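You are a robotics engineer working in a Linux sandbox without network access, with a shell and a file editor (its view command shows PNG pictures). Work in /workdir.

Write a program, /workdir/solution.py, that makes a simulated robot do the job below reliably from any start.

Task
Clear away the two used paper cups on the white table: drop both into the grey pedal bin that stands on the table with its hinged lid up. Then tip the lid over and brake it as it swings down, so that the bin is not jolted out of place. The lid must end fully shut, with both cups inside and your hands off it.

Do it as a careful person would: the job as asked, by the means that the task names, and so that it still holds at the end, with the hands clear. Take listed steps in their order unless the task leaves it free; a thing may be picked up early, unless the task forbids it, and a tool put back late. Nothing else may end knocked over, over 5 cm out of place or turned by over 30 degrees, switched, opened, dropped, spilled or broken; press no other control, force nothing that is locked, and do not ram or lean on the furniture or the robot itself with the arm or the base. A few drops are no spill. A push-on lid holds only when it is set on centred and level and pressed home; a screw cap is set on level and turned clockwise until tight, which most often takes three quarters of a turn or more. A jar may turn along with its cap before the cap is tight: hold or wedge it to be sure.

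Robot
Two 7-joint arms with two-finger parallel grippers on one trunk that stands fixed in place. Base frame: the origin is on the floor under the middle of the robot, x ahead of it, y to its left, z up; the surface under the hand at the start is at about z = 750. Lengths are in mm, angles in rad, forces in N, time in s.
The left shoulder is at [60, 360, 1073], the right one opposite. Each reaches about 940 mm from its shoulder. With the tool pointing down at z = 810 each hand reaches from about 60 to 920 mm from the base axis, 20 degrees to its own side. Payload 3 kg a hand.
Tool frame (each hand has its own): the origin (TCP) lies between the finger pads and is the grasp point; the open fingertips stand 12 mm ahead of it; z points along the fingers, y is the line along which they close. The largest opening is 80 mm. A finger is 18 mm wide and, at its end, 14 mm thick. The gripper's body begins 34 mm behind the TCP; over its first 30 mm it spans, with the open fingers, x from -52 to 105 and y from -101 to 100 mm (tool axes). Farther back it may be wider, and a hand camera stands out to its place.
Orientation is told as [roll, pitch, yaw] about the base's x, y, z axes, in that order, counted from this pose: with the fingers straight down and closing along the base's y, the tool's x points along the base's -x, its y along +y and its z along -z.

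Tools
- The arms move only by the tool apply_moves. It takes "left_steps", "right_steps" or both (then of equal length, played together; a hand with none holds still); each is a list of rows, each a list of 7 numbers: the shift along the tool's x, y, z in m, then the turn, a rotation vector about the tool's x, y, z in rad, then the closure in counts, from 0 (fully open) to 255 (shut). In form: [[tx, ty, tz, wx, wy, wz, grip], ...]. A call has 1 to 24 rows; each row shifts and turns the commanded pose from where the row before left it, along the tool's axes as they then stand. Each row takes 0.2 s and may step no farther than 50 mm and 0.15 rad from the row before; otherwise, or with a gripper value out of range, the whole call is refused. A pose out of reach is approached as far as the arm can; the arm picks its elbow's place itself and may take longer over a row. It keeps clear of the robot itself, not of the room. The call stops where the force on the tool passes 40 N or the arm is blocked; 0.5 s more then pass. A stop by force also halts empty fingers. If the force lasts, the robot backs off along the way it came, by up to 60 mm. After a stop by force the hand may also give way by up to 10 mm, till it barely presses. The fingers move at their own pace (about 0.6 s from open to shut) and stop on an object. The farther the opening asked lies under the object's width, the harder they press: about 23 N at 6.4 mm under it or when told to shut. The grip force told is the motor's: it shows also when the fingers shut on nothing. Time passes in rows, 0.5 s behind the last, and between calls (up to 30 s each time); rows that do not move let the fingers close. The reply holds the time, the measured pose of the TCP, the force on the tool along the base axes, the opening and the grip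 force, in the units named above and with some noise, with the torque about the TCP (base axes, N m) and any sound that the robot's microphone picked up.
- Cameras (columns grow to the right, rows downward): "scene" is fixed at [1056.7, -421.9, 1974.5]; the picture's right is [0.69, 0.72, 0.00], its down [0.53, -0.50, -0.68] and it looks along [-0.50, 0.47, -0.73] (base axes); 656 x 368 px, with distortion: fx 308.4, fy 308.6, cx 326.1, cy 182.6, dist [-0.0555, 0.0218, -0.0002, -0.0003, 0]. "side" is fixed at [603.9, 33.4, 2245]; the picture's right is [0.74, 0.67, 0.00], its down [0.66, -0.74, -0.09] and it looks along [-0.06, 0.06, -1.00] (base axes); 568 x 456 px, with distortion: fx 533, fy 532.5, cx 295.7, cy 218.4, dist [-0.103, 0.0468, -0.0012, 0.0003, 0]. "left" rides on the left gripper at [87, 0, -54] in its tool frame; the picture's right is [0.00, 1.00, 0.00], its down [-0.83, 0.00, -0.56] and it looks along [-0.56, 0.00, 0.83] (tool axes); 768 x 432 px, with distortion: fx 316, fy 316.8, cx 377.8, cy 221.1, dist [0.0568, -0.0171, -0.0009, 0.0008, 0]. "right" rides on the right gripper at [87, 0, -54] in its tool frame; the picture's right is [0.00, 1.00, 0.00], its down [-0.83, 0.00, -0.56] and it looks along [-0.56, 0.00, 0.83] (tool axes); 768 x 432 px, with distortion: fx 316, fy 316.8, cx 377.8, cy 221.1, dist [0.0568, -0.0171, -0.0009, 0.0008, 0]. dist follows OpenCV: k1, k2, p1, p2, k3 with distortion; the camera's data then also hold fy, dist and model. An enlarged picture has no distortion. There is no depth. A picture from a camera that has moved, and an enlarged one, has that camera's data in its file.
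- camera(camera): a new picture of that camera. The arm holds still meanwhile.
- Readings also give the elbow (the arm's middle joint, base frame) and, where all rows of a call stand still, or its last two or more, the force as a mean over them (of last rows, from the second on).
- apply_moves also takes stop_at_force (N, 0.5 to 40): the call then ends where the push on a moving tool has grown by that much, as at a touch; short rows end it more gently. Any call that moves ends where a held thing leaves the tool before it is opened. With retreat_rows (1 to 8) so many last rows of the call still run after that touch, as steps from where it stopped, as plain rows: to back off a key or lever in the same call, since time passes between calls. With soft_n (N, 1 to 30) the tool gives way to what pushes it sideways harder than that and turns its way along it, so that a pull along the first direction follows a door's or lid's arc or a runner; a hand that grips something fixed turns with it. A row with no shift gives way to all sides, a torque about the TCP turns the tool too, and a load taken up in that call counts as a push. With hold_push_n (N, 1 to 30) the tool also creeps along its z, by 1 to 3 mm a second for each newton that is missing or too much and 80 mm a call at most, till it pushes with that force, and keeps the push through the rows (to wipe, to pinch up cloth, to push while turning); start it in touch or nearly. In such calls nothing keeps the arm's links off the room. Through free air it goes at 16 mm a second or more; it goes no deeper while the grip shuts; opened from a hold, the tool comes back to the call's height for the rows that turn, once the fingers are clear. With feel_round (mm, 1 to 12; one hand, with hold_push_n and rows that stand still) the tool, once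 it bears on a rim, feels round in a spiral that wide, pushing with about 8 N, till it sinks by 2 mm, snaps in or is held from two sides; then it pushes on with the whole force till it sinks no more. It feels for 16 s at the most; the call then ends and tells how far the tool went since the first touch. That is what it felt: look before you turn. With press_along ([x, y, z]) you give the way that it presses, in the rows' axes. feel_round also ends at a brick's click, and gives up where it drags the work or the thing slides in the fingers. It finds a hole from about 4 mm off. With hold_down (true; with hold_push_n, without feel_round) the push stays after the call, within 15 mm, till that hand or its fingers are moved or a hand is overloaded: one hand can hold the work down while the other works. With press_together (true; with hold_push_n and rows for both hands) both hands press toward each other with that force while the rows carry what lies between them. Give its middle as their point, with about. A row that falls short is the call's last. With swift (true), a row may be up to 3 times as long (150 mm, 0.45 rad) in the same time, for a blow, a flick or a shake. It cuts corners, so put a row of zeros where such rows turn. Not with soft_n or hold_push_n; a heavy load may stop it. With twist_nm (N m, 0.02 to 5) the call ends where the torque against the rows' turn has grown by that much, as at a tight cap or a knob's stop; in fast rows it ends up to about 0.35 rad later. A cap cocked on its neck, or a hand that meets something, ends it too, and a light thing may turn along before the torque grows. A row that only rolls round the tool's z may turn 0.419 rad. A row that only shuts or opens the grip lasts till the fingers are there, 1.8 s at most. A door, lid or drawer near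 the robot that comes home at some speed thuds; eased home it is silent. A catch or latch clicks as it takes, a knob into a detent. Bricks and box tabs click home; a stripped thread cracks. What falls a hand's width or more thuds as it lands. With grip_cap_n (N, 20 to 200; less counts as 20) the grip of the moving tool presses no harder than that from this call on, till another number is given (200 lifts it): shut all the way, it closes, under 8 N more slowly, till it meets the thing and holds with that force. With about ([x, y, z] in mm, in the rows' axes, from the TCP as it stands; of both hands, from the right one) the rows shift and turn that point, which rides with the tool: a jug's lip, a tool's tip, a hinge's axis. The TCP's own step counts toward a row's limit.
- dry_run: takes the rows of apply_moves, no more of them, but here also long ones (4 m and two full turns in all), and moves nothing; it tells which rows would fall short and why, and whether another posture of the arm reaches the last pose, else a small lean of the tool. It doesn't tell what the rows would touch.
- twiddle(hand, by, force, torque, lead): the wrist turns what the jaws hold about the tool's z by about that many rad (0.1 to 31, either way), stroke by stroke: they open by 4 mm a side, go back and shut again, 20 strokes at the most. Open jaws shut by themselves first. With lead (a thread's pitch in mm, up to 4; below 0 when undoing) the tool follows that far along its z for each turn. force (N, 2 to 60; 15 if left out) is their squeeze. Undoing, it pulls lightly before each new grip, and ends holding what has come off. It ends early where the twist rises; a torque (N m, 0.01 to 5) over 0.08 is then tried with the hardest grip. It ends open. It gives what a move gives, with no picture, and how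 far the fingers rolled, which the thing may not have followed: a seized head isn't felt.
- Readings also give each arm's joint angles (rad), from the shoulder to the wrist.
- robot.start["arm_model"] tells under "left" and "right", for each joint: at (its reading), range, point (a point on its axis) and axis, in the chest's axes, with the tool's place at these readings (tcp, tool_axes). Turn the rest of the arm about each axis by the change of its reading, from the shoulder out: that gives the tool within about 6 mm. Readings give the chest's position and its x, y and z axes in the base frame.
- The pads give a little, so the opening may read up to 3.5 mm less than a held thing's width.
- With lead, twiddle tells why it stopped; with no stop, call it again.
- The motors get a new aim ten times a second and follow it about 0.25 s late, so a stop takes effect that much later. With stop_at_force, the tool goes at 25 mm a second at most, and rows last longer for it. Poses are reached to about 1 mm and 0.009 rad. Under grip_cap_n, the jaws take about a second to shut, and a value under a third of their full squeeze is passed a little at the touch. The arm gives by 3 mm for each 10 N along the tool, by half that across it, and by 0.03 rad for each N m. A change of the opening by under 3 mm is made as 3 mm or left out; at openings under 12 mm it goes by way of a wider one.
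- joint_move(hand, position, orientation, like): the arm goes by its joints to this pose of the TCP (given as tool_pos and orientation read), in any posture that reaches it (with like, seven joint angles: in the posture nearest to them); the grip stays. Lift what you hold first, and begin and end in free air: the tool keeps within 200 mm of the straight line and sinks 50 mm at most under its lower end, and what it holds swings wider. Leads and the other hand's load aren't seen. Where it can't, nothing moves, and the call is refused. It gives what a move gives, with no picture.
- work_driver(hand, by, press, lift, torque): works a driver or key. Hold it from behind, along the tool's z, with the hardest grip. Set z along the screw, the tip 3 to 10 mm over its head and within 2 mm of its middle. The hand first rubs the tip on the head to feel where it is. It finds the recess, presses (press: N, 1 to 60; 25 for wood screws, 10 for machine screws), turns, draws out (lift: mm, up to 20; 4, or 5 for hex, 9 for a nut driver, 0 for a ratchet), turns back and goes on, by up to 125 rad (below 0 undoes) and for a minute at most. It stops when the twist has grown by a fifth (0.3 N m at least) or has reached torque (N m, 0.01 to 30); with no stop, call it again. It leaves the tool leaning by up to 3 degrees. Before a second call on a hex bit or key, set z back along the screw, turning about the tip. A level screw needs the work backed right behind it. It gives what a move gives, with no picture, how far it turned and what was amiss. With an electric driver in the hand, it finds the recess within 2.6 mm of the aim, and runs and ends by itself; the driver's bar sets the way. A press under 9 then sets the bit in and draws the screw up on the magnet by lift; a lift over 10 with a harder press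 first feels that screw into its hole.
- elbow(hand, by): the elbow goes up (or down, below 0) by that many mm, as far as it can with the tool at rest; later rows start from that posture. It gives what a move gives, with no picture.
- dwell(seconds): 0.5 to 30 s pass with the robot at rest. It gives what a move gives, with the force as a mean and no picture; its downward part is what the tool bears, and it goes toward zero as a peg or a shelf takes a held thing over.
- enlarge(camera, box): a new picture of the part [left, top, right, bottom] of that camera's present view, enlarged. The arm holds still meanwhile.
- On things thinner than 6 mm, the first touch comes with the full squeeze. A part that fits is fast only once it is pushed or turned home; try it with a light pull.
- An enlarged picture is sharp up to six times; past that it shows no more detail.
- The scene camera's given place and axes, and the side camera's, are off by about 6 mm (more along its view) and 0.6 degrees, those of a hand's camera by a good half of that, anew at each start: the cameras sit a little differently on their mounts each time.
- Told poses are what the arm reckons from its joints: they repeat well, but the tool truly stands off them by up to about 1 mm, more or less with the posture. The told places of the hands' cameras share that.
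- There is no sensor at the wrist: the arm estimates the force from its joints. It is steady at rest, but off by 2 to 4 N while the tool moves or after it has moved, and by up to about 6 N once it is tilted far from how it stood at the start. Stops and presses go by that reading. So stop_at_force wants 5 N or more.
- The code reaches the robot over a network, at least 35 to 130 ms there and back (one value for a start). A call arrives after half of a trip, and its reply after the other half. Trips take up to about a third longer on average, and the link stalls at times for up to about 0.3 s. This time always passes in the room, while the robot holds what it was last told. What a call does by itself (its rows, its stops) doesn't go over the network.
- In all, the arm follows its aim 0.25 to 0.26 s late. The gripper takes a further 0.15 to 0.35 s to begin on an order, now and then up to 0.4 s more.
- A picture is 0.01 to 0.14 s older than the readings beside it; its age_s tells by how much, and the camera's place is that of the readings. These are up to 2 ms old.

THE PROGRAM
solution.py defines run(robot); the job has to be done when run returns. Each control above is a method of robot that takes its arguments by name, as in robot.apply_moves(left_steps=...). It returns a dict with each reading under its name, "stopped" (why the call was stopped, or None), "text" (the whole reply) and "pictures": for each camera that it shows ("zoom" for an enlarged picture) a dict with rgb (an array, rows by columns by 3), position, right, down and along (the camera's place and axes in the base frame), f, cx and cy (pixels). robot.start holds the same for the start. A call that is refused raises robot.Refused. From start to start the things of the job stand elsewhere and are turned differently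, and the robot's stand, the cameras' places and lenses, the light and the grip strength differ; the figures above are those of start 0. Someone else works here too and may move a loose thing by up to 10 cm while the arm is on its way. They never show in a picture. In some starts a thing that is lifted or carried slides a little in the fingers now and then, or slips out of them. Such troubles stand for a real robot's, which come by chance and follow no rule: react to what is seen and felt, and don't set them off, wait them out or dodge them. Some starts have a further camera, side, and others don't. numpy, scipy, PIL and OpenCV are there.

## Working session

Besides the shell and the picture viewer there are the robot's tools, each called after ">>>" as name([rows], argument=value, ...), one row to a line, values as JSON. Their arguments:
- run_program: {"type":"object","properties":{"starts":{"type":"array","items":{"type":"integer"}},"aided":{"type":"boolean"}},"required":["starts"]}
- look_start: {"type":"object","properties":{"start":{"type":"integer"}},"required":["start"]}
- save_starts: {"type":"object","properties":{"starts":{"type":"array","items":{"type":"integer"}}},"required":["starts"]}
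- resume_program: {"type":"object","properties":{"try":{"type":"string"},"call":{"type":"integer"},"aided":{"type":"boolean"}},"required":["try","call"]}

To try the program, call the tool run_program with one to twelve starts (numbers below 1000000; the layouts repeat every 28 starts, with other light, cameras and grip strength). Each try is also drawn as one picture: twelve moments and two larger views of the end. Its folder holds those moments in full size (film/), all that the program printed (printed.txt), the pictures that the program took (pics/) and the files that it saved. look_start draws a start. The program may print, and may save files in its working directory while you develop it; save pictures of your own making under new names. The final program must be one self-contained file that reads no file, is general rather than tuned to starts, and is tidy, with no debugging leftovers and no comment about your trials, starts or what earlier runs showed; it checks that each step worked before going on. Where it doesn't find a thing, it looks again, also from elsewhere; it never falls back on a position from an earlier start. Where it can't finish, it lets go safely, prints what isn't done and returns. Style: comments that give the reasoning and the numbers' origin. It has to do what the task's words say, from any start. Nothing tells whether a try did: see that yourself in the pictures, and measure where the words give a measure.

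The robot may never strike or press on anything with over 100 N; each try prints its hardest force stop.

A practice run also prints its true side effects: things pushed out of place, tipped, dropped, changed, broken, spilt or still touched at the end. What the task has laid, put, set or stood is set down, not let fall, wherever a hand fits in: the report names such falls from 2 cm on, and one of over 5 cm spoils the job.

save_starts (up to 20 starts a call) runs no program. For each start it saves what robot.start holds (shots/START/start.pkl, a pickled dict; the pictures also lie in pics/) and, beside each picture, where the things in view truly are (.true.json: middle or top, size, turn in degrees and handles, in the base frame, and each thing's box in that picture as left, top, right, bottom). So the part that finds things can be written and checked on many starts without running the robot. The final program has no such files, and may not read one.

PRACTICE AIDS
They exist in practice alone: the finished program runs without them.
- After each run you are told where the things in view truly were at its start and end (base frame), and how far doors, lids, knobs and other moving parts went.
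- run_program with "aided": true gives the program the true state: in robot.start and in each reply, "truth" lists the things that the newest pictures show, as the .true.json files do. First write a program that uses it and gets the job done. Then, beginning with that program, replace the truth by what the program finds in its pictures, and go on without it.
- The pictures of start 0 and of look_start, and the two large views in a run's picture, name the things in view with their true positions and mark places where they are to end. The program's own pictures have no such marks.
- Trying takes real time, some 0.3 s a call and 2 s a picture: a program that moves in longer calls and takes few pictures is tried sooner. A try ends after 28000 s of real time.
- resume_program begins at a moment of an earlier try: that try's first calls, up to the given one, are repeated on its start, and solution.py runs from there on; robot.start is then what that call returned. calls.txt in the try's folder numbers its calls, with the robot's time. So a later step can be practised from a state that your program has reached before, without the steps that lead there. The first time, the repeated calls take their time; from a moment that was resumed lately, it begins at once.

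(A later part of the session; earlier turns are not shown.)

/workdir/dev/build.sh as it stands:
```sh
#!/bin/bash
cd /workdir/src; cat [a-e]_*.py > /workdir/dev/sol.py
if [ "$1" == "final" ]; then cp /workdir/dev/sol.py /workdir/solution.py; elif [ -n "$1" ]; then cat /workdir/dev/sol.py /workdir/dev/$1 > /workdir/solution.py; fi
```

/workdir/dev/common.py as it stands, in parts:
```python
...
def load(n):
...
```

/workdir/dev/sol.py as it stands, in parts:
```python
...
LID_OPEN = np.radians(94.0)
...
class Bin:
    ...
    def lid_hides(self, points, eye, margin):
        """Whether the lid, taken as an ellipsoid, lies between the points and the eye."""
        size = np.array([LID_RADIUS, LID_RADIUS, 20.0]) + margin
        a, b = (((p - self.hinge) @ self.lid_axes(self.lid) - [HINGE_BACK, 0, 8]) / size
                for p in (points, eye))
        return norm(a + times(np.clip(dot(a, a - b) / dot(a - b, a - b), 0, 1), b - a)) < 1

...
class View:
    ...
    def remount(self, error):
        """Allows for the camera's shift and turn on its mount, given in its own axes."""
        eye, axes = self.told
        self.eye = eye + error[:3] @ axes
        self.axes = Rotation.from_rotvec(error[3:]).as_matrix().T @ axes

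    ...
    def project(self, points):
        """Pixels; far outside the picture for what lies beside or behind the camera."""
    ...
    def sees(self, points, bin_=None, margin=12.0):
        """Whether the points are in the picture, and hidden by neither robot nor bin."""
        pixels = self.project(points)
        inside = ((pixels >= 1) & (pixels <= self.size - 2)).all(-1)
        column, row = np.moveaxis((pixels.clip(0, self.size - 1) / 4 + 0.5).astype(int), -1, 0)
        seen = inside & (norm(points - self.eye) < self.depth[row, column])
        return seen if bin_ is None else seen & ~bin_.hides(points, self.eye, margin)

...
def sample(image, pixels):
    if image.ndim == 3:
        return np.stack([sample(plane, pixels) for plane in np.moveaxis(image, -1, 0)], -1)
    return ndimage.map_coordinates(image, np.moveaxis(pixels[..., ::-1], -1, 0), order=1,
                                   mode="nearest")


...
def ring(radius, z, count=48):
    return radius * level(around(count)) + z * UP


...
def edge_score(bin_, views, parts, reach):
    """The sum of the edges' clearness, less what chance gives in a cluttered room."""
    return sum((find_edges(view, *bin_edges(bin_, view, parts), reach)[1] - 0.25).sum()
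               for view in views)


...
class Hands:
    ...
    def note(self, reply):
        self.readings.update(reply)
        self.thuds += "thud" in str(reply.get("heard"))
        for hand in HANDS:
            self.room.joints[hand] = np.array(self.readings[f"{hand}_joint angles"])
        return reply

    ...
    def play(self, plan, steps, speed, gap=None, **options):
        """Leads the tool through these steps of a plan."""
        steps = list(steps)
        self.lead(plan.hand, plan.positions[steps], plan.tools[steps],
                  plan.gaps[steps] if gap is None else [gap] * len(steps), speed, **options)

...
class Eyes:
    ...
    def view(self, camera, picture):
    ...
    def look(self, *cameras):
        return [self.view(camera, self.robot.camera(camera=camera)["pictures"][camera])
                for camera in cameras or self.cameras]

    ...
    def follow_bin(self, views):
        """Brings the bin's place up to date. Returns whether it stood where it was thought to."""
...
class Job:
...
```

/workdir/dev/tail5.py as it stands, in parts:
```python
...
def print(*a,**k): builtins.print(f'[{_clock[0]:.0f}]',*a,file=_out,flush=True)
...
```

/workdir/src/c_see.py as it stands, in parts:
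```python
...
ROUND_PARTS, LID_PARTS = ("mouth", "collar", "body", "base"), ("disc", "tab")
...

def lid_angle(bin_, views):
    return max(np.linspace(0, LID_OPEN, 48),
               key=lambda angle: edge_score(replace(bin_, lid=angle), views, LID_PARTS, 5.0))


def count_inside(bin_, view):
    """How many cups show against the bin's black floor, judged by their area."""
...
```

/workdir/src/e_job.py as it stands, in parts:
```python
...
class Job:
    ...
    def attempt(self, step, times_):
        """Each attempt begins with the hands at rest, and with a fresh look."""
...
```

```bash
cd /workdir && cat src/d_move.py src/e_job.py
```

```text
# ---------------------------------------------------------------------------- moving

class Hands:
    """The robot's controls, with the room's model kept up to date."""

    def __init__(self, robot, room):
        self.robot, self.room = robot, room
        self.readings, self.thuds = {}, 0
        self.note(robot.start)

    def note(self, reply):
        self.readings.update(reply)
        self.thuds += "thud" in str(reply.get("heard"))
        for hand in HANDS:
            self.room.joints[hand] = np.array(self.readings[f"{hand}_joint angles"])
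        return reply

    def pose(self, hand):
        tool = Rotation.from_euler("xyz", self.readings[f"{hand}_orientation"]).as_matrix()
        return np.array(self.readings[f"{hand}_tool_pos"]), tool @ TOOL_DOWN

    def gap(self, hand):
        return self.readings[f"{hand}_finger_gap"]

    def call(self, control, **arguments):
        try:
            reply = self.note(getattr(self.robot, control)(**arguments))
        except self.robot.Refused as refusal:
            raise Trouble(f"{control} was refused: {refusal}") from None
        if reply["stopped"]:
            raise Trouble(f"{control} was stopped: {reply['stopped']}")

    def travel(self, hand, goal, allowed=None):
        """Goes by the joints, in legs so short that the arm has no other way to choose.

        Returns False, without moving, if there is no clear way.
        """
        arm, last = self.room.arms[hand], self.room.joints[hand]
        way = self.room.route(hand, goal, self.gap(hand), allowed)
        for stop in way or ():
            length = norm(np.diff(arm.pose(np.linspace(last, stop, 10))[0], axis=0)).sum()
            legs = 1 + int(max(norm(stop - last) / 1.2, length / 300))
            for q in np.linspace(last, stop, legs + 1)[1:]:
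                position, tool = arm.pose(q)
                angles = Rotation.from_matrix(tool @ TOOL_DOWN).as_euler("xyz")
                self.call("joint_move", hand=hand, position=position.tolist(),
                          orientation=angles.tolist(), like=q.tolist())
            last = stop
        return way is not None

    def begin(self, plans, preferred=None):
        """Goes to the first posture of the best plan to which there is a way.

        preferred: tells the poses that the way should keep to, if it can.
        """
        for allowed, plan in itertools.product({preferred: 0, None: 0}, plans[:18:3]):
            try:
                if self.travel(plan.hand, plan.posture, allowed):
                    return plan
            except Trouble:
                self.room.setbacks[plan.hand].append(plan.posture)
                raise
        for plan in plans[:1]:
            self.room.setbacks[plan.hand].append(plan.posture)
        raise Trouble("the arm has no clear way there")

    def rows(self, hand, positions, tools, gaps, speed):
        """Rows through the poses, at this many mm a second and at most 0.5 rad a second."""
        here, facing = self.pose(hand)
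        rows = []
        for position, tool, gap in zip(positions, tools, gaps):
            shift = position - here
            rotation = Rotation.from_matrix(facing.T @ tool).as_rotvec()
            count = 1 + int(max(norm(shift) / (0.2 * speed), norm(rotation) / 0.1))
            closure = int(round(255 * (1 - gap / FULL_GAP)))
            for _ in range(count):
                rows.append([*(facing.T @ shift / count / 1000).tolist(),
                             *(rotation / count).tolist(), closure])
                facing = facing @ Rotation.from_rotvec(rotation / count).as_matrix()
            here = position
        return rows

    def lead(self, hand, positions, tools, gaps, speed, **options):
        """Leads the tool in straight lines through the poses."""
        first = 0
        while first < len(positions):
            # Each call starts from the measured pose, so that errors do not add up.
            for end in range(len(positions), first, -1):
                rows = self.rows(hand, positions[first:end], tools[first:end], gaps[first:end],
                                 speed)
                if len(rows) <= 24:
                    break
            for i in range(0, len(rows), 24):
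                self.call("apply_moves", **{f"{hand}_steps": rows[i:i + 24]}, **options)
            if norm(self.pose(hand)[0] - positions[end - 1]) > 6:
                raise Trouble("the arm fell short")
            first = end

    def play(self, plan, steps, speed, gap=None, **options):
        """Leads the tool through these steps of a plan."""
        steps = list(steps)
        self.lead(plan.hand, plan.positions[steps], plan.tools[steps],
                  plan.gaps[steps] if gap is None else [gap] * len(steps), speed, **options)

    def grip(self, hand, gap):
        """The rows that stand still cover the gripper's delay of up to 0.75 s."""
        row = [0, 0, 0, 0, 0, 0, int(round(255 * (1 - gap / FULL_GAP)))]
        self.call("apply_moves", **{f"{hand}_steps": [row] * 4})




# ---------------------------------------------------------------------------- looking

class Eyes:
    """The cameras. What they show goes into the room's model."""

    # A finger as its own camera sees it: how far out from the pad, z, and a radius.
    FINGER = ((6, 4, 14), (8, -8, 14), (13, -20, 15), (20, -32, 17))
    BIN_SEEN = 0.55  # edges are found to about 0.7 on the bin, and to about 0.3 by chance
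    CUP_SEEN, CUP_SURE = 0.6, 0.8  # cups score 0.65 to 0.9, other things mostly under 0.6

    def __init__(self, robot, hands):
        self.robot, self.hands, self.room = robot, hands, hands.room
        self.cameras = list(robot.start["pictures"])
        self.mounts = {}  # each camera's error on its mount
        self.bin_views = []  # all that have shown the bin where it now stands
        self.table = None

    def view(self, camera, picture):
        blockers = [Room.FRAME]
        for hand, arm in self.room.arms.items():
            gap, (position, tool) = self.hands.gap(hand), self.hands.pose(hand)
            spheres = np.c_[arm.spheres(self.room.joints[hand], gap), arm.radii]
            if hand == camera:
                spheres = np.vstack([spheres[:arm.link_count - 2]] + [
                    [*(position + tool @ [0, side * (gap / 2 + out), z]), radius]
                    for side in (-1, 1) for out, z, radius in self.FINGER])
            blockers.append(spheres)
            if self.room.loads[hand] is not None:
                blockers.append([*(position + tool @ self.room.loads[hand]), CUP_BOUND + 5])
        view = View(camera, picture, np.vstack(blockers))
        view.remount(self.mounts.get(camera, np.zeros(6)))
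        return view

    def look(self, *cameras):
        return [self.view(camera, self.robot.camera(camera=camera)["pictures"][camera])
                for camera in cameras or self.cameras]

    def enlarge(self, view, point):
        """A sharper view of 130 mm round the point; the camera must not have moved since."""
        centre, half = view.project(point), max(130 / view.pixel_size(point), 32)
        box_ = np.concatenate([centre - half, centre + half]).clip(0, np.tile(view.size, 2))
        reply = self.robot.enlarge(camera=view.camera, box=[int(edge) for edge in box_])
        return self.view(view.camera, reply["pictures"]["zoom"])

    def follow_bin(self, views):
        """Brings the bin's place up to date. Returns whether it stood where it was thought to."""
        known, parts = self.room.bin, tuple(BIN_PARTS)
        if known is not None:
            now, _, seen = fit_bin(known, views, self.mounts, parts, (10, 7, 5))
            # A few views alone place it to about 8 mm and 2 degrees at the worst.
            if (seen > self.BIN_SEEN and norm(now.foot - known.foot) < 12
                    and abs(now.heading - known.heading) < 0.06):
                self.bin_views = self.bin_views[-24:] + views
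                self.room.bin, self.mounts, _ = fit_bin(known, self.bin_views, self.mounts, parts,
                                                        (7, 5, 4, 4))
                return True
        now, mounts, seen = find_bin(views, self.mounts)
        if seen < self.BIN_SEEN:
            raise Trouble("the open bin was not seen")
        self.room.bin, self.mounts, self.bin_views = now, mounts, list(views)
        return False

    def survey(self, wanted, earlier=()):
        """Finds the bin, the cups and the other things. Returns the views.

        Doubtful spots are enlarged until so many cups are found. earlier: views from other
        places, taken just before.
        """
        views = self.look()
        self.follow_bin(views)
        bin_, every = self.room.bin, views + list(earlier)
        if self.table is None:
            self.table = find_table(every, bin_)
        cups = []
        for cup in find_cups(every, bin_, self.table)[:wanted + 3]:
            if (0.45 if len(cups) < wanted else 0.7) < cup.score < self.CUP_SURE:
                nearest = sorted((view for view in views if view.sees(cup.middle, bin_)),
                                 key=lambda view: view.pixel_size(cup.middle))
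                sharp = [self.enlarge(view, cup.middle) for view in nearest[:2]]
                cup = fit_any_cup(sharp or every, cup.x, cup.y, bin_, self.table, 25.0)
            elif cup.score < self.CUP_SURE:
                continue
            if cup.score > self.CUP_SEEN:
                cups.append(cup)
        self.room.cups = cups
        self.room.clutter = map_clutter(every, bin_, cups, self.table)
        return every

    def watch(self, hand, cup):
        """The cup as the hand's camera sees it from close by."""
        seen = fit_any_cup(self.look(hand), cup.x, cup.y, self.room.bin, self.table, 25.0, 2.0)
        if seen.score < 0.55 or seen.stance != cup.stance or seen.away(cup) > 24:
            raise Trouble("the cup is no longer as it was seen")
        return seen


# ---------------------------------------------------------------------------- the job

class Job:
    CUPS = 2
    # Either arm's posture of rest: drawn back, with the hand 170 mm above the raised lid's top
    # and its camera overlooking the table.
    PARKED = np.array([-0.2, -0.5, 0.0, 1.2, 0.0, 2.35, -0.55])
    # The force reading is off by up to 4 N in motion; twice that is a touch.
    TOUCH = 8.0

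    def __init__(self, robot):
        self.room = Room(robot.start)
        self.hands = Hands(robot, self.room)
        self.eyes = Eyes(robot, self.hands)
        self.first_views = [self.eyes.view(*item) for item in robot.start["pictures"].items()]
        self.inside, self.shut = 0, False

    def work(self):
        try:
            self.eyes.follow_bin(self.first_views)
        except Trouble:
            pass  # the survey looks again, from the postures of rest
        self.attempt(self.clear_cups, 10)
        self.attempt(self.shut_lid, 4)

    def attempt(self, step, times_):
        """Each attempt begins with the hands at rest, and with a fresh look."""
        for _ in range(times_):
            try:
                self.park()
                return step()
            except Trouble as trouble:
                print(f"Setback: {trouble}.")
        raise GiveUp("too many setbacks")

    def park(self):
        for hand in HANDS:
            if norm(self.room.joints[hand] - self.PARKED) > 0.2:
                self.back_off(hand)
                if not self.hands.travel(hand, self.PARKED):
                    raise Trouble("the arm has no clear way back")
            if self.hands.gap(hand) < FULL_GAP - 5 and self.room.loads[hand] is None:
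                self.hands.grip(hand, FULL_GAP)

    def back_off(self, hand):
        """Takes a hand that is low or close to something 70 mm away from it, in a straight line."""
        q, gap = self.room.joints[hand], self.hands.gap(hand)
        position, tool = self.hands.pose(hand)
        if self.room.clearance(hand, q, gap) > 20 and position[2] > TABLE_Z + 140:
            return
        home = unit(self.room.arms[hand].shoulder - position)
        ways = unit([-tool[:, 2], UP, UP - tool[:, 2], UP + home, home - tool[:, 2]])
        positions = position + np.array([0, 23, 46, 70])[:, None, None] * ways
        path = self.room.arms[hand].follow(np.tile(q, (len(ways), 1)), positions, [tool] * 4)
        # Straight back is the way that the fingers came in, so it gets 10 mm in its favour.
        best = np.argmax(self.room.clearance(hand, path, gap).mean(0) + [10, 0, 0, 0, 0])
        self.hands.lead(hand, positions[-1:, best], [tool],
                        [gap if self.room.loads[hand] is None else 0.0], 60)

    # ------------------------------------------------------------------------ the cups

    def clear_cups(self):
        while True:
            earlier, self.first_views = self.first_views, []
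            views = self.eyes.survey(self.CUPS - self.inside, earlier)
            if not self.room.cups and self.inside < self.CUPS:
                self.search(views)
            if not self.room.cups:
                return
            cup, plans = self.choose()
            self.inside = min(self.inside, self.CUPS - len(self.room.cups))
            self.carry(self.pick(cup, plans))
            self.park()

    def search(self, views):
        """Looks for a missing cup: in the bin, and wherever the table has been seen worst."""
        bin_, points = self.room.bin, plane(30.0, TABLE_Z + CUP_HEIGHT / 2)
        eyes = bin_.foot + np.vstack([ring(out, up, 6) for out in (10, 45) for up in (600, 520)])
        for view in self.look_from(eyes, bin_.foot):
            self.inside = max(self.inside, count_inside(bin_, view))
        reach = np.min([norm(points - arm.shoulder) for arm in self.room.arms.values()], 0)
        points = points[(on_table(self.eyes.table, points) > 30) & (reach < 1100)
                        & (bin_.body_distance(points) > CUP_RIM_RADIUS)]
        extra = []
        for _ in range(4):
            if self.room.cups or self.inside == self.CUPS:
                return
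            sharpness = sum(view.sees(points, bin_, 40.0) / view.pixel_size(points)
                            for view in views)
            target = points[np.argmin(sharpness)]
            points = points[norm(points - target) > 150]
            eyes = target + np.vstack([ring(out, up, 8) for out in (100, 300) for up in (400, 600)])
            extra += self.look_from(eyes[[not bin_.hides(target, e, 40.0) for e in eyes]], target)
            views = self.eyes.survey(self.CUPS - self.inside, extra)
        if not self.room.cups:
            raise GiveUp("a cup is nowhere to be seen")

    def look_from(self, eyes, target):
        """A hand's view of the target from one of these places, if any can be reached."""
        plans = sorted((plan for hand in HANDS for plan in plan_views(self.room, hand, eyes, target)),
                       key=lambda plan: plan.cost)
        if not plans:
            return []
        views = self.eyes.look(self.hands.begin(plans).hand)
        self.park()
        return views

    def choose(self):
        """The cup that is easiest to take and to drop, and the ways for one hand to take it."""
        options = []
        for hand in HANDS:
            drops = {}
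            for cup in self.room.cups:
                plans = []
                for plan in plan_picks(self.room, hand, cup)[:40]:
                    load = load_after(plan, cup)
                    side = round(load[1] / 30)
                    if side not in drops:
                        drops[side] = plan_drops(self.room, hand, load)
                    plans += [replace(plan, cost=plan.cost + drop.cost) for drop in drops[side][:1]]
                if plans:
                    options.append((cup, sorted(plans, key=lambda plan: plan.cost)))
        if not options:
            raise GiveUp("no hand can take the cup to the bin: it is out of reach")
        return min(options, key=lambda option: option[1][0].cost)

    def pick(self, cup, plans):
        """Takes the cup and lifts it. Returns the plan as it was carried out."""
        hand, gap = plans[0].hand, plans[0].gaps[0]
        self.hands.grip(hand, gap)
        plan = self.hands.begin(plans)
        # The aim is set anew from above, and once more just before the fingers pass the rim.
        for steps in ((0, 1, 2), (2, 3, 4)):
            seen = self.eyes.watch(hand, cup)
            plan = plan.shifted(cup.middle, seen.middle, seen.heading - cup.heading)
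            self.room.cups[self.room.cups.index(cup)] = cup = seen
            rest = slice(steps[0], None)
            path = self.room.arms[hand].follow(self.room.joints[hand], plan.positions[rest],
                                               plan.tools[rest])
            if pick_clearance(self.room, hand, cup, gap, path).min() < 0:
                raise Trouble("there is no room for the hand at the cup")
            self.hands.play(plan, steps, 50, stop_at_force=self.TOUCH)
        self.hands.grip(hand, 0.0)
        if not self.holds(hand):
            self.hands.grip(hand, gap)
            raise Trouble("the fingers missed the cup")
        self.room.cups.remove(cup)
        self.room.loads[hand] = load_after(plan, cup)
        return plan

    def holds(self, hand):
        """The wall with its rolled rim keeps the jaws about 4 mm apart; empty, they read 0."""
        return self.hands.gap(hand) > 1.2

    def carry(self, pick):
        """Lifts the cup and drops it into the bin, or else sets it down where it stood."""
        hand, lifted = pick.hand, False
        for _ in range(4):
            try:
                if lifted:
                    self.back_off(hand)
                else:
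                    lifted = True
                    self.hands.play(pick, (3, 2, 1, 0), 80, 0.0)
                return self.drop(hand, pick.gaps[0])
            except Trouble as trouble:
                self.hands.grip(hand, 0.0)
                if not self.holds(hand):
                    self.room.loads[hand] = None
                    raise Trouble("the cup slipped out of the fingers") from None
                print(f"Setback: {trouble}.")
        self.hands.begin([pick])
        self.hands.play(pick, (1, 2, 3, 4), 50, 0.0)
        self.hands.grip(hand, pick.gaps[0])
        self.room.loads[hand] = None
        raise Trouble("the cup could not be taken to the bin, and was set down")

    def drop(self, hand, gap):
        load = self.room.loads[hand]

        def careful(position, tool):
            # Mouth up and over the table: a cup that slips then stays within reach.
            return (tool[..., 2, 2] < -0.5) & (on_table(self.eyes.table, position + tool @ load) > 10)

        bin_ = self.room.bin
        plan = self.hands.begin(plan_drops(self.room, hand, load), careful)
        if not self.eyes.follow_bin(self.eyes.look()):
            raise Trouble("the bin stands elsewhere now")
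        plan = plan.shifted(bin_.foot, self.room.bin.foot, 0.0)
        self.hands.play(plan, (1, 2), 50, stop_at_force=self.TOUCH)
        if not self.holds(hand):
            raise Trouble("the fingers are empty")
        # A cup left hanging on a finger shows when the jaws shut again.
        thuds = self.hands.thuds
        for opening in (gap, (gap + FULL_GAP) / 2, FULL_GAP):
            self.hands.grip(hand, opening)
            self.hands.grip(hand, 0.0)
            if not self.holds(hand):
                break
        else:
            raise Trouble("the cup clings to the fingers")
        self.room.loads[hand] = None
        # It counts as inside if it was heard to land; otherwise it will be searched for.
        self.inside += self.hands.thuds > thuds

    # ------------------------------------------------------------------------ the lid

    def shut_lid(self):
        views = self.eyes.look()
        angle = lid_angle(self.room.bin, views)
        if angle > np.radians(3):
            self.eyes.follow_bin(views)
            self.swing()
            self.park()
            if lid_angle(self.room.bin, self.eyes.look()) > np.radians(3):
                raise Trouble("the lid is not seen to be shut")
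        self.shut = True

    def swing(self):
        bin_ = self.room.bin
        plans = sorted((plan for hand in HANDS for plan in plan_swings(self.room, hand)),
                       key=lambda plan: plan.cost)
        if not plans:
            raise GiveUp("the lid is out of reach")
        plan = self.hands.begin(plans)
        if not self.eyes.follow_bin(self.eyes.look()):
            raise Trouble("the bin stands elsewhere now")
        plan = plan.shifted(bin_.foot, self.room.bin.foot, self.room.bin.heading - bin_.heading)
        self.hands.play(plan, range(SWING_IN), 50, FULL_GAP, stop_at_force=self.TOUCH)
        self.hands.grip(plan.hand, plan.gaps[SWING_IN - 1])
        end = SWING_IN + SWING_ROUND
        self.hands.play(plan, range(SWING_IN, SWING_IN + 8), 50)
        if lid_angle(self.room.bin, self.eyes.look()) > np.radians(85):
            raise Trouble("the fingers missed the lid")
        self.hands.play(plan, range(SWING_IN + 8, end - 5), 70)
        self.hands.play(plan, range(end - 5, end - 2), 30)
        self.hands.play(plan, range(end - 2, end), 10)
        self.room.bin = replace(self.room.bin, lid=0.0)
        self.hands.play(plan, range(end, end + SWING_OUT), 40)


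def run(robot):
    job = Job(robot)
    try:
        job.work()
    except GiveUp as reason:
        print(f"Not done: {job.CUPS - job.inside} cup(s) not in the bin, lid not shut; {reason}.")
        try:
            job.park()
        except Trouble as trouble:
            print(f"The hands stay where they are: {trouble}.")
```

```bash
cd /workdir && cat dev/tail5.py dev/common.py dev/tile.py && ls runs/013_start1 && cat runs/013_start1/out.txt | head -60
```

```text
import builtins, pickle, time, traceback
_out=open('out.txt','w'); _T={}; _clock=[0]
def print(*a,**k): builtins.print(f'[{_clock[0]:.0f}]',*a,file=_out,flush=True)
def _truth(r):
    if r.get('truth'):
        for t in r['truth']:
            if 'lid' in t['name']: _T['lid']=t
            if t['name']=='bin': _T['bin']=t
        _T['cups']=[t for t in r['truth'] if t['name']=='paper cup']
def _wrap(cls,name,after):
    f=getattr(cls,name)
    def g(self,*a,**k):
        t=time.process_time(); r=f(self,*a,**k); after(self,r,a,time.process_time()-t); return r
    setattr(cls,name,g)
def _cup(c):
    d=min([np.hypot(c.x-t['centre'][0],c.y-t['centre'][1]) for t in _T.get('cups',[])] or [-1])
    return f'{c.stance[:3]}({c.x:.0f},{c.y:.0f}) s{c.score:.2f} e{d:.0f}'
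def _bin(self,r,a,dt):
    b=self.room.bin; s=''
    if 'lid' in _T:
        l=_T['lid']; f=unit([-l['axis'][1],l['axis'][0],0]); d=b.hinge-l['pivot']
        s=f'err front {d@f:.1f} side {d@np.cross(UP,f):.1f} head {np.degrees(angle_about(UP,f,b.front)):.1f}'
    print('bin',r,s)
_wrap(Eyes,'follow_bin',_bin)
_wrap(Eyes,'survey',lambda s,r,a,dt:print('survey',a[0],[_cup(c) for c in s.room.cups],f'{dt:.0f}s'))
_wrap(Job,'choose',lambda s,r,a,dt:print('choose',_cup(r[0]),r[1][0].hand,f'cost {r[1][0].cost:.1f} lean {np.degrees(np.arccos(-r[1][0].tools[0][2,2])):.0f} {dt:.0f}s'))
_wrap(Hands,'begin',lambda s,r,a,dt:print('  at',r.hand,r.positions[0].round(),f'cost {r.cost:.1f} {dt:.0f}s'))
_fac,_la,_fb,_ci=fit_any_cup,lid_angle,fit_bin,count_inside
def fit_any_cup(views,*a):
    c=_fac(views,*a)
    if a[4]==25.: print('  fit',len(views),_cup(c))
    return c
def lid_angle(*a):
    r=_la(*a); print('lid',round(np.degrees(r)),'true',_T.get('lid',{}).get('now')); return r
def fit_bin(*a):
    r=_fb(*a)
    if a[4]==(10,7,5): print(f'  fresh q{r[2]:.2f} d{norm(r[0].foot-a[0].foot):.1f} h{np.degrees(r[0].heading-a[0].heading):.1f}')
    return r
def count_inside(*a):
    r=_ci(*a); print('count_inside',r); return r
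class _Robot:
    def __init__(s,r): s.r=r; s.start=r.start; s.Refused=r.Refused; s.log=[]; _truth(r.start)
    def __getattr__(s,n):
        def f(**k):
            try: r=getattr(s.r,n)(**k)
            except s.r.Refused as e: print('REFUSED',n,e,k if n=='joint_move' else ''); raise
            _truth(r); _clock[0]=r.get('clock',_clock[0])
            if r.get('heard') or r.get('stopped'): print('   ',n,r.get('heard'),r.get('stopped'),[r[h+'_tool_pos'] for h in HANDS])
            s.log.append((n,k,r)); return r
        return f
_run=run
def run(robot):
    R=_Robot(robot); t=time.time()
    try: _run(R)
    except Exception: print(traceback.format_exc())
    print('end',f'{time.time()-t:.0f}s real, {time.process_time():.0f} cpu'); pickle.dump((robot.start,R.log),open('log.pkl','wb'))
import pickle, json, glob, os, numpy as np, cv2
def load(n):
    s=pickle.load(open(f'/workdir/shots/{n}/start.pkl','rb'))
    T={}
    cups=[];b=None;lid=None
    for f in sorted(glob.glob(f'/workdir/shots/{n}/pics/*.true.json')):
        for t in json.load(open(f))['things']:
            if t['name']=='paper cup':
                if not any(c['centre']==t['centre'] for c in cups): cups.append(t)
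            elif t['name']=='bin': b=t
            elif 'lid' in t['name']: lid=t
            else: pass
    return s,dict(cups=cups,bin=b,lid=lid)
def true_bin(t):
    from sol import Bin
    l=t['lid']; f=np.array([-l['axis'][1],l['axis'][0]]); f/=np.linalg.norm(f)
    c=np.array(l['pivot'][:2])+125*f
    if t['bin']: c=np.array(t['bin']['top'][:2],float); 
    d=c-np.array(l['pivot'][:2]); h=np.arctan2(*(f+d/np.linalg.norm(d))[::-1])
    return Bin(c[0],c[1],h)
PARK={'left':np.array([-0.5,-0.5,0,1.25,0,2.0,0.]),'right':np.array([-0.5,-0.5,0,1.25,0,2.0,0.])}

def blockers(room,readings,camera):
    from sol import HANDS
    out=[room.FRAME]
    for h in HANDS:
        a=room.arms[h]; q=np.array(readings[h+'_joint angles']); g=readings[h+'_finger_gap']
        S=np.c_[a.spheres(q,g),a.radii]
        if h==camera:
            from scipy.spatial.transform import Rotation
            R=Rotation.from_euler('xyz',readings[h+'_orientation']).as_matrix()@np.diag([-1.,1,-1]); p=np.array(readings[h+'_tool_pos'])
            F=np.array([[0,s*(g/2+o),z,r] for s in(-1,1) for o,z,r in((6,4,14),(8,-8,14),(13,-20,15),(20,-32,17))]); F[:,:3]=F[:,:3]@R.T+p
            S=np.vstack([S[:a.link_count-2],F])
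        out.append(S)
    return np.vstack(out)
def views_of(n,park=False):
    from sol import Room,View
    if n<40: s,t=load(n); sets=[(s,s['pictures'])]
    else:
        L=pickle.load(open(glob.glob(f'/workdir/runs/*_start{n}/log.pkl')[0],'rb')); s=L['start']; t=load(n%28)[1]
        t['cups']=list({tuple(x['centre']):x for r in L['shots'].values() for x in r['truth'] if x['name']=='paper cup'}.values())
        sets=[(s,s['pictures']),(L['readings'],{k:r['pictures'][k] for k,r in L['shots'].items()})]
    room=Room(s); V=[]
    for rd,P in sets:
        for k,p in P.items():
            v=View(k,p,blockers(room,rd,k)); v.rgb=p['rgb']; V.append(v)
    return room,V,t
SURVEYS=[56,57,58,59,60,61,62,63,64,65,66,67,68,71,72,73,77,82]
FALLEN=[84,86,90,112,114,118,121]
import cv2,numpy as np,sys
def tile(ims,cols,out,size=None,labels=None):
    ims=[cv2.imread(i) if isinstance(i,str) else i for i in ims]
    if size: ims=[cv2.resize(i,(size,int(i.shape[0]*size/i.shape[1])),interpolation=cv2.INTER_AREA if size<i.shape[1] else cv2.INTER_CUBIC) for i in ims]
    H=max(i.shape[0] for i in ims);W=max(i.shape[1] for i in ims)
    ims=[np.pad(i,((0,H-i.shape[0]),(0,W-i.shape[1]),(0,0))) for i in ims]
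    if labels:
        for i,l in zip(ims,labels): cv2.putText(i,str(l),(3,16),0,0.5,(0,255,255),1)
    while len(ims)%cols: ims.append(ims[0]*0)
    cv2.imwrite(out,np.vstack([np.hstack(ims[i:i+cols]) for i in range(0,len(ims),cols)]))
if __name__=='__main__':
    tile(sys.argv[3:],int(sys.argv[1]),'/workdir/dev/t.png',int(sys.argv[2]),[a.split('/')[-1] for a in sys.argv[3:]])
calls.txt
film
film.png
log.pkl
out.txt
pics
printed.txt
solution.py
[0] bin False err front -0.1 side -2.0 head 0.3
[8]   fresh q0.82 d1.3 h-0.1
[8] bin True err front -0.2 side -0.6 head 0.3
[8]   fit 2 upr(364,200) s0.68 e0
[8] survey 2 ['upr(272,-125) s0.89 e1', 'upr(364,200) s0.68 e0'] 11s
[8] choose upr(272,-125) s0.89 e1 left cost 1.5 lean 7 5s
[32]   at left [304. -93. 922.] cost 1.5 0s
[32]   fit 1 upr(274,-125) s0.87 e1
[36]   fit 1 upr(274,-123) s0.72 e1
[48]   at left [ 601. -129. 1205.] cost 1.0 0s
[48]   fresh q0.83 d0.6 h0.2
[48] bin True err front -0.0 side -0.6 head 0.3
[55]     apply_moves thud None [[600.7, -130.4, 1129.9], [267.7, -402.3, 1538.5]]
[66]   fresh q0.82 d2.6 h-0.1
[66] bin True err front 0.1 side -0.7 head 0.3
[66]   fit 2 upr(365,201) s0.68 e1
[66] survey 1 ['upr(365,201) s0.68 e1'] 7s
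[66] choose upr(365,201) s0.68 e1 right cost 2.2 lean 16 4s
[86]   at right [379. 150. 924.] cost 2.2 0s
[86]   fit 1 upr(363,203) s0.67 e3
[90]   fit 1 upr(366,205) s0.81 e5
[103]   at right [ 589. -189. 1212.] cost 0.4 0s
[103]   fresh q0.85 d1.5 h0.1
[103] bin True err front 0.6 side -0.6 head 0.3
[111]     apply_moves thud None [[267.8, 402.4, 1538.3], [589.2, -191.1, 1136.3]]
[120]   fresh q0.82 d2.4 h-0.1
[120] bin True err front 0.6 side -0.6 head 0.3
[120] survey 0 [] 7s
[120] lid 0 true 94.0
[120] end 155s real, 38 cpu
```

```bash
cd /workdir/dev && ./build.sh && cat > t13.py <<'E'
import pickle,sys,numpy as np
for n in (0,7,13):
    s,L=pickle.load(open(f'/workdir/runs/013_start{n}/log.pkl','rb'))
    print('---',n)
    for name,k,r in L[-34:]:
        if name=='apply_moves':
            h='left' if 'left_steps' in k else 'right'
            lid=[t for t in r.get('truth',[]) if 'lid' in t['name']]
            print(name,h,len(k[h+'_steps']),r['clock'],r[h+'_tool_pos'],r[h+'_wrist_force'],r[h+'_finger_gap'],r.get('heard'),lid and lid[0].get('now'),list(r['pictures']) if 'pictures' in r else None)
        else: print(name,k.get('camera'),end='; ')
E
python t13.py; cat ../runs/013_start0/printed.txt | tail -20
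```

```text
--- 0
camera left; joint_move None; joint_move None; joint_move None; camera scene; camera right; camera left; camera side; joint_move None; joint_move None; joint_move None; camera scene; camera right; camera left; camera side; apply_moves right 10 153.9 [652.4, 232.4, 1322.2] [-4.8, 1.2, -0.3] 80.0 None 94.0 []
apply_moves right 4 156.0 [652.2, 232.7, 1322.1] [-4.2, 1.1, -0.3] 45.0 None 94.0 []
apply_moves right 16 159.8 [738.8, 139.2, 1315.9] [-5.0, 0.9, 1.9] 45.0 None 59.7 []
camera scene; camera right; camera left; camera side; apply_moves right 22 165.9 [831.8, 20.3, 1190.5] [-7.7, 0.4, 3.3] 26.4 None 16.6 []
apply_moves right 11 168.8 [839.3, 8.0, 1137.4] [-6.8, 1.2, 3.3] 26.4 None 5.0 []
apply_moves right 19 173.2 [840.5, 5.7, 1102.1] [-7.1, -0.7, 3.3] 26.0 None -0.0 []
apply_moves right 8 175.5 [834.9, -41.2, 1100.8] [-8.0, 0.2, 2.8] 26.0 None -0.0 []
joint_move None; joint_move None; joint_move None; apply_moves right 4 184.3 [267.9, -402.0, 1538.8] [0.0, -0.6, 0.4] 80.0 None -0.0 []
camera scene; camera right; camera left; camera side; --- 7
camera right; camera left; camera side; camera scene; camera right; camera left; camera side; joint_move None; joint_move None; joint_move None; camera scene; camera right; camera left; camera side; apply_moves right 10 278.4 [866.0, -273.2, 1285.3] [-2.1, 0.9, -0.2] 79.6 None 94.0 []
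apply_moves right 4 280.2 [865.7, -273.2, 1285.6] [-2.3, -0.2, 0.2] 44.5 None 94.0 []
apply_moves right 16 284.0 [783.1, -181.2, 1302.5] [-1.2, -0.5, 0.9] 44.5 None 60.7 []
camera scene; camera right; camera left; camera side; apply_moves right 22 289.9 [667.3, -67.4, 1191.2] [-1.0, -1.5, 1.6] 25.2 None 17.3 []
apply_moves right 12 292.9 [655.0, -59.1, 1138.3] [-1.8, -1.0, 1.4] 25.2 None 5.4 []
apply_moves right 20 297.5 [653.0, -58.1, 1102.8] [-1.4, -0.6, 2.7] 25.0 None -0.0 []
apply_moves right 8 299.7 [604.6, -50.4, 1099.5] [0.5, -2.1, 2.1] 25.0 None -0.0 []
joint_move None; joint_move None; joint_move None; joint_move None; apply_moves right 4 308.2 [267.2, -402.1, 1538.7] [0.7, 0.7, -0.3] 79.8 None -0.0 []
camera scene; camera right; camera left; camera side; --- 13
camera right; camera left; camera side; camera scene; camera right; camera left; camera side; joint_move None; joint_move None; joint_move None; camera scene; camera right; camera left; camera side; apply_moves right 10 141.8 [746.3, 143.6, 1285.7] [0.8, 0.4, -2.4] 79.9 None 94.0 []
apply_moves right 4 143.6 [746.3, 143.6, 1285.9] [0.7, 0.9, -2.6] 44.9 None 94.0 []
apply_moves right 16 147.3 [794.6, 34.2, 1301.6] [1.7, -0.8, -2.2] 45.2 None 59.7 []
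camera scene; camera right; camera left; camera side; apply_moves right 22 152.9 [850.2, -116.5, 1190.7] [3.7, -1.5, -0.7] 26.2 None 16.8 []
apply_moves right 12 155.9 [852.3, -131.7, 1138.8] [1.4, -0.5, -1.4] 26.2 None 5.2 []
apply_moves right 20 160.5 [851.8, -133.0, 1101.9] [0.8, -0.8, -2.0] 26.2 None -0.0 []
apply_moves right 9 162.8 [827.6, -176.2, 1100.6] [3.8, -1.8, -0.4] 26.2 None -0.0 []
joint_move None; joint_move None; joint_move None; joint_move None; apply_moves right 4 171.8 [267.6, -402.2, 1538.8] [1.0, 1.2, -2.0] 79.9 None -0.0 []
camera scene; camera right; camera left; camera side; 
```

```bash
cd /workdir/dev && cat > replay.py <<'E'
import pickle,numpy as np,glob
from sol import *
class Fake:
    def __init__(s,start): s.start=start; s.Refused=Exception
def looks(path):
    """yields (job, views, truth lid angle, true bin) for each run of camera calls"""
    s,L=pickle.load(open(path,'rb')); job=Job(Fake(s)); V=[]; T={}
    def tr(r):
        for t in r.get('truth') or []:
            if 'lid' in t['name']: T['lid']=t
            if t['name']=='bin': T['bin']=t
        if r.get('truth'): T['cups']=[t for t in r['truth'] if t['name']=='paper cup']
    tr(s)
    for name,k,r in L+[('end',{}, {})]:
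        if name=='camera':
            v=job.eyes.view(k['camera'],r['pictures'][k['camera']]); v.rgb=r['pictures'][k['camera']]['rgb']; V.append(v); tr(r)
            if len(V)==len(s['pictures']): yield job,V,T; V=[]
        elif name!='enlarge':
            if V: yield job,V,T
            V=[]
            if name!='end': job.hands.note(r); tr(r)
E
cat > t13.py <<'E'
from replay import *
def black(bin_,views):
    pts=bin_.foot+np.vstack([ring(r,344,24) for r in (40,70,100)]); out=[]
    for v in views:
        seen=v.sees(pts)&~replace(bin_,lid=LID_OPEN).lid_hides(pts,v.eye,10.)
        b=sample(v.grey,v.project(pts))<np.log(0.25)
        out.append((int(seen.sum()),int((b&seen).sum())))
    return out
for n in (0,1,7,13):
    for job,V,T in looks(f'/workdir/runs/013_start{n}/log.pkl'):
        if len(V)<3: continue
        a=T['lid']['now']
        if a>93: job.eyes.follow_bin(V)
        b=job.room.bin
        for v in V: v.remount(job.eyes.mounts[v.camera])
        A=[0,4,8,16,30,45,60,75,94]
        print(n,a,[round(edge_score(replace(b,lid=np.radians(x)),V,('mouth','collar','disc','tab'),5.)) for x in A],[round(edge_score(replace(b,lid=np.radians(x)),V,('tab',),5.)) for x in A],black(b,V))
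E
python t13.py
```

```text
0 94.0 [174, 179, 162, 142, 144, 154, 158, 172, 315] [-1, 3, 1, -1, -1, 0, -3, -3, 14] [(72, 72), (6, 6), (14, 14), (72, 71)]
0 94.0 [143, 139, 123, 98, 106, 133, 145, 156, 292] [1, 2, 1, -3, -1, 2, -2, -3, 15] [(65, 55), (67, 57), (14, 13), (39, 39)]
0 94.0 [175, 178, 159, 144, 145, 160, 164, 176, 319] [-2, 3, 1, 0, -1, 1, -3, -4, 15] [(72, 72), (6, 6), (14, 14), (72, 71)]
0 94.0 [143, 139, 124, 101, 108, 131, 145, 151, 289] [1, 3, 0, -3, 0, 2, -1, -4, 15] [(65, 55), (67, 58), (14, 13), (39, 39)]
0 94.0 [172, 172, 159, 142, 142, 153, 157, 170, 315] [-1, 2, 1, 1, 0, 0, -3, -4, 15] [(72, 71), (6, 6), (14, 14), (72, 67)]
0 94.0 [172, 174, 159, 143, 143, 152, 160, 173, 317] [-2, 2, 1, 0, -1, 0, -3, -4, 15] [(72, 71), (6, 6), (14, 14), (72, 68)]
0 94.0 [146, 146, 132, 112, 116, 119, 125, 138, 293] [-1, 3, 1, -2, 0, 0, -4, -6, 19] [(72, 71), (0, 0), (14, 14), (72, 68)]
0 59.6 [88, 88, 82, 73, 86, 116, 218, 128, 106] [-4, -2, 0, -2, 2, 1, 15, -2, -4] [(72, 70), (19, 13), (14, 6), (37, 18)]
0 -0.0 [191, 149, 116, 84, 52, 31, 14, 20, 32] [10, 7, 2, 3, -2, -5, -5, -4, -3] [(72, 0), (6, 0), (14, 0), (72, 0)]
1 94.0 [211, 221, 210, 203, 192, 226, 240, 258, 362] [-5, 0, 3, 0, -3, -2, -2, -1, 13] [(72, 72), (72, 72), (64, 62), (72, 70)]
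1 94.0 [161, 172, 165, 159, 156, 189, 201, 214, 310] [-3, 2, 3, 2, 0, -3, 1, -1, 13] [(72, 66), (72, 63), (63, 55), (36, 36)]
1 94.0 [210, 220, 205, 199, 194, 223, 237, 259, 359] [-5, 0, 4, -1, -3, -3, -1, 0, 13] [(72, 72), (72, 72), (66, 63), (72, 70)]
1 94.0 [148, 148, 139, 139, 130, 157, 172, 191, 262] [-3, -2, 1, 0, -3, 0, 0, 2, 9] [(69, 63), (67, 47), (66, 57), (27, 26)]
1 94.0 [210, 219, 206, 198, 192, 223, 241, 263, 360] [-5, 0, 3, -1, -3, -4, -1, 1, 13] [(72, 72), (72, 72), (66, 63), (72, 71)]
1 94.0 [210, 220, 206, 198, 192, 225, 239, 261, 359] [-5, 1, 3, -1, -3, -3, -1, 1, 13] [(72, 72), (72, 72), (66, 63), (72, 71)]
7 94.0 [175, 191, 177, 173, 185, 223, 238, 242, 342] [0, 0, 2, 1, -3, -1, -4, -3, 10] [(72, 72), (72, 72), (18, 18), (72, 72)]
7 94.0 [129, 132, 137, 126, 132, 184, 194, 196, 271] [3, 3, 3, 3, 0, 2, 2, -2, 11] [(72, 63), (66, 54), (20, 20), (38, 34)]
7 94.0 [171, 187, 178, 172, 186, 219, 240, 242, 341] [-1, 0, 2, 2, -2, -3, -3, -3, 11] [(72, 72), (72, 72), (20, 20), (72, 72)]
7 94.0 [171, 187, 173, 170, 184, 219, 235, 240, 338] [-1, 0, 2, 2, -2, -2, -4, -3, 11] [(72, 72), (72, 72), (19, 19), (72, 72)]
7 94.0 [173, 188, 176, 172, 186, 223, 240, 243, 342] [-1, 0, 2, 2, -2, 0, -3, -3, 11] [(72, 72), (72, 72), (20, 20), (72, 72)]
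7 94.0 [170, 187, 174, 169, 184, 221, 238, 244, 341] [-1, 0, 2, 2, -2, -1, -4, -3, 11] [(72, 72), (72, 72), (20, 20), (72, 72)]
7 94.0 [170, 188, 173, 172, 183, 222, 237, 242, 341] [-1, 0, 2, 2, -2, -2, -4, -3, 10] [(72, 72), (72, 72), (20, 20), (72, 72)]
7 94.0 [127, 130, 132, 127, 150, 195, 202, 198, 266] [0, 1, 1, 2, 0, 1, 2, -3, 10] [(72, 64), (66, 58), (18, 18), (41, 39)]
7 94.0 [173, 189, 175, 173, 188, 221, 240, 243, 342] [-1, 0, 1, 2, -2, -1, -3, -4, 11] [(72, 72), (72, 72), (20, 20), (72, 72)]
7 94.0 [172, 189, 176, 173, 186, 223, 239, 243, 341] [-1, 0, 1, 2, -1, -2, -3, -3, 11] [(72, 72), (72, 72), (20, 20), (72, 72)]
7 94.0 [131, 136, 133, 125, 131, 146, 165, 173, 285] [-1, 0, 1, 3, 2, -3, -4, -4, 15] [(72, 72), (14, 14), (20, 20), (72, 72)]
7 60.7 [133, 143, 139, 130, 131, 148, 222, 182, 167] [0, 1, 0, 2, -1, -2, 6, -1, -5] [(72, 72), (35, 29), (21, 21), (72, 72)]
7 -0.0 [207, 145, 98, 63, 35, 44, 43, 26, 21] [19, 7, -1, -5, -5, -3, -2, -2, -3] [(72, 0), (72, 0), (20, 0), (72, 0)]
13 94.0 [156, 182, 165, 163, 162, 172, 181, 196, 323] [0, 4, 4, 3, 2, 1, -3, -4, 11] [(72, 72), (67, 67), (46, 46), (72, 72)]
13 94.0 [120, 125, 113, 103, 97, 98, 140, 151, 261] [-3, 2, 5, 1, 3, 2, -3, -4, 10] [(55, 49), (69, 51), (46, 43), (24, 22)]
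13 94.0 [155, 182, 167, 169, 166, 177, 185, 200, 330] [0, 6, 4, 4, 1, 2, -4, -3, 10] [(72, 72), (68, 68), (47, 47), (72, 71)]
13 94.0 [124, 123, 113, 103, 97, 103, 141, 155, 266] [-2, 2, 5, 1, 2, 1, -3, -3, 10] [(55, 47), (68, 50), (47, 44), (24, 22)]
13 94.0 [159, 185, 171, 168, 167, 178, 185, 197, 331] [1, 4, 5, 2, 0, 2, -4, -4, 10] [(72, 71), (67, 67), (47, 47), (72, 71)]
13 94.0 [158, 184, 172, 164, 168, 177, 185, 198, 330] [1, 4, 4, 1, 1, 1, -4, -4, 10] [(72, 71), (67, 67), (47, 47), (72, 71)]
13 94.0 [125, 141, 132, 125, 118, 122, 125, 153, 302] [-3, 3, 3, 1, 0, 0, -5, -5, 15] [(72, 71), (15, 15), (26, 26), (72, 71)]
13 59.5 [90, 108, 104, 94, 99, 112, 211, 139, 134] [-2, 3, 3, 1, -2, 0, 11, 1, -2] [(72, 72), (31, 22), (46, 28), (37, 33)]
13 -0.0 [181, 135, 97, 63, 33, 13, 3, 6, 14] [9, 3, 1, 0, -1, -3, -3, -2, -2] [(72, 0), (67, 0), (47, 0), (72, 0)]
```

```bash
cd /workdir && python - <<'E'
import re
p='src/c_see.py'; s=open(p).read()
s=s.replace('''def lid_angle(bin_, views):
    return max(np.linspace(0, LID_OPEN, 48),
               key=lambda angle: edge_score(replace(bin_, lid=angle), views, LID_PARTS, 5.0))
''','''def lid_angle(bin_, views):
    """A shut lid has much the collar's outline, so the edges that it would hide count too."""
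    parts = ("mouth", "collar", *LID_PARTS)
    return max(np.linspace(0, LID_OPEN, 48),
               key=lambda angle: edge_score(replace(bin_, lid=angle), views, parts, 5.0))
''')
open(p,'w').write(s)
p='src/e_job.py'; s=open(p).read()
s=s.replace('''        self.inside += self.hands.thuds > thuds
''','''        self.hands.play(plan, (1, 0), 80, 0.0)
        seen = count_inside(self.room.bin, self.eyes.look(hand)[0])
        self.inside += self.hands.thuds > thuds or seen > self.inside
''')
s=s.replace("self.attempt(self.clear_cups, 10)","self.attempt(self.clear_cups, 16)")
open(p,'w').write(s)
E
dev/build.sh tail5.py
```

```text
(no output)
```

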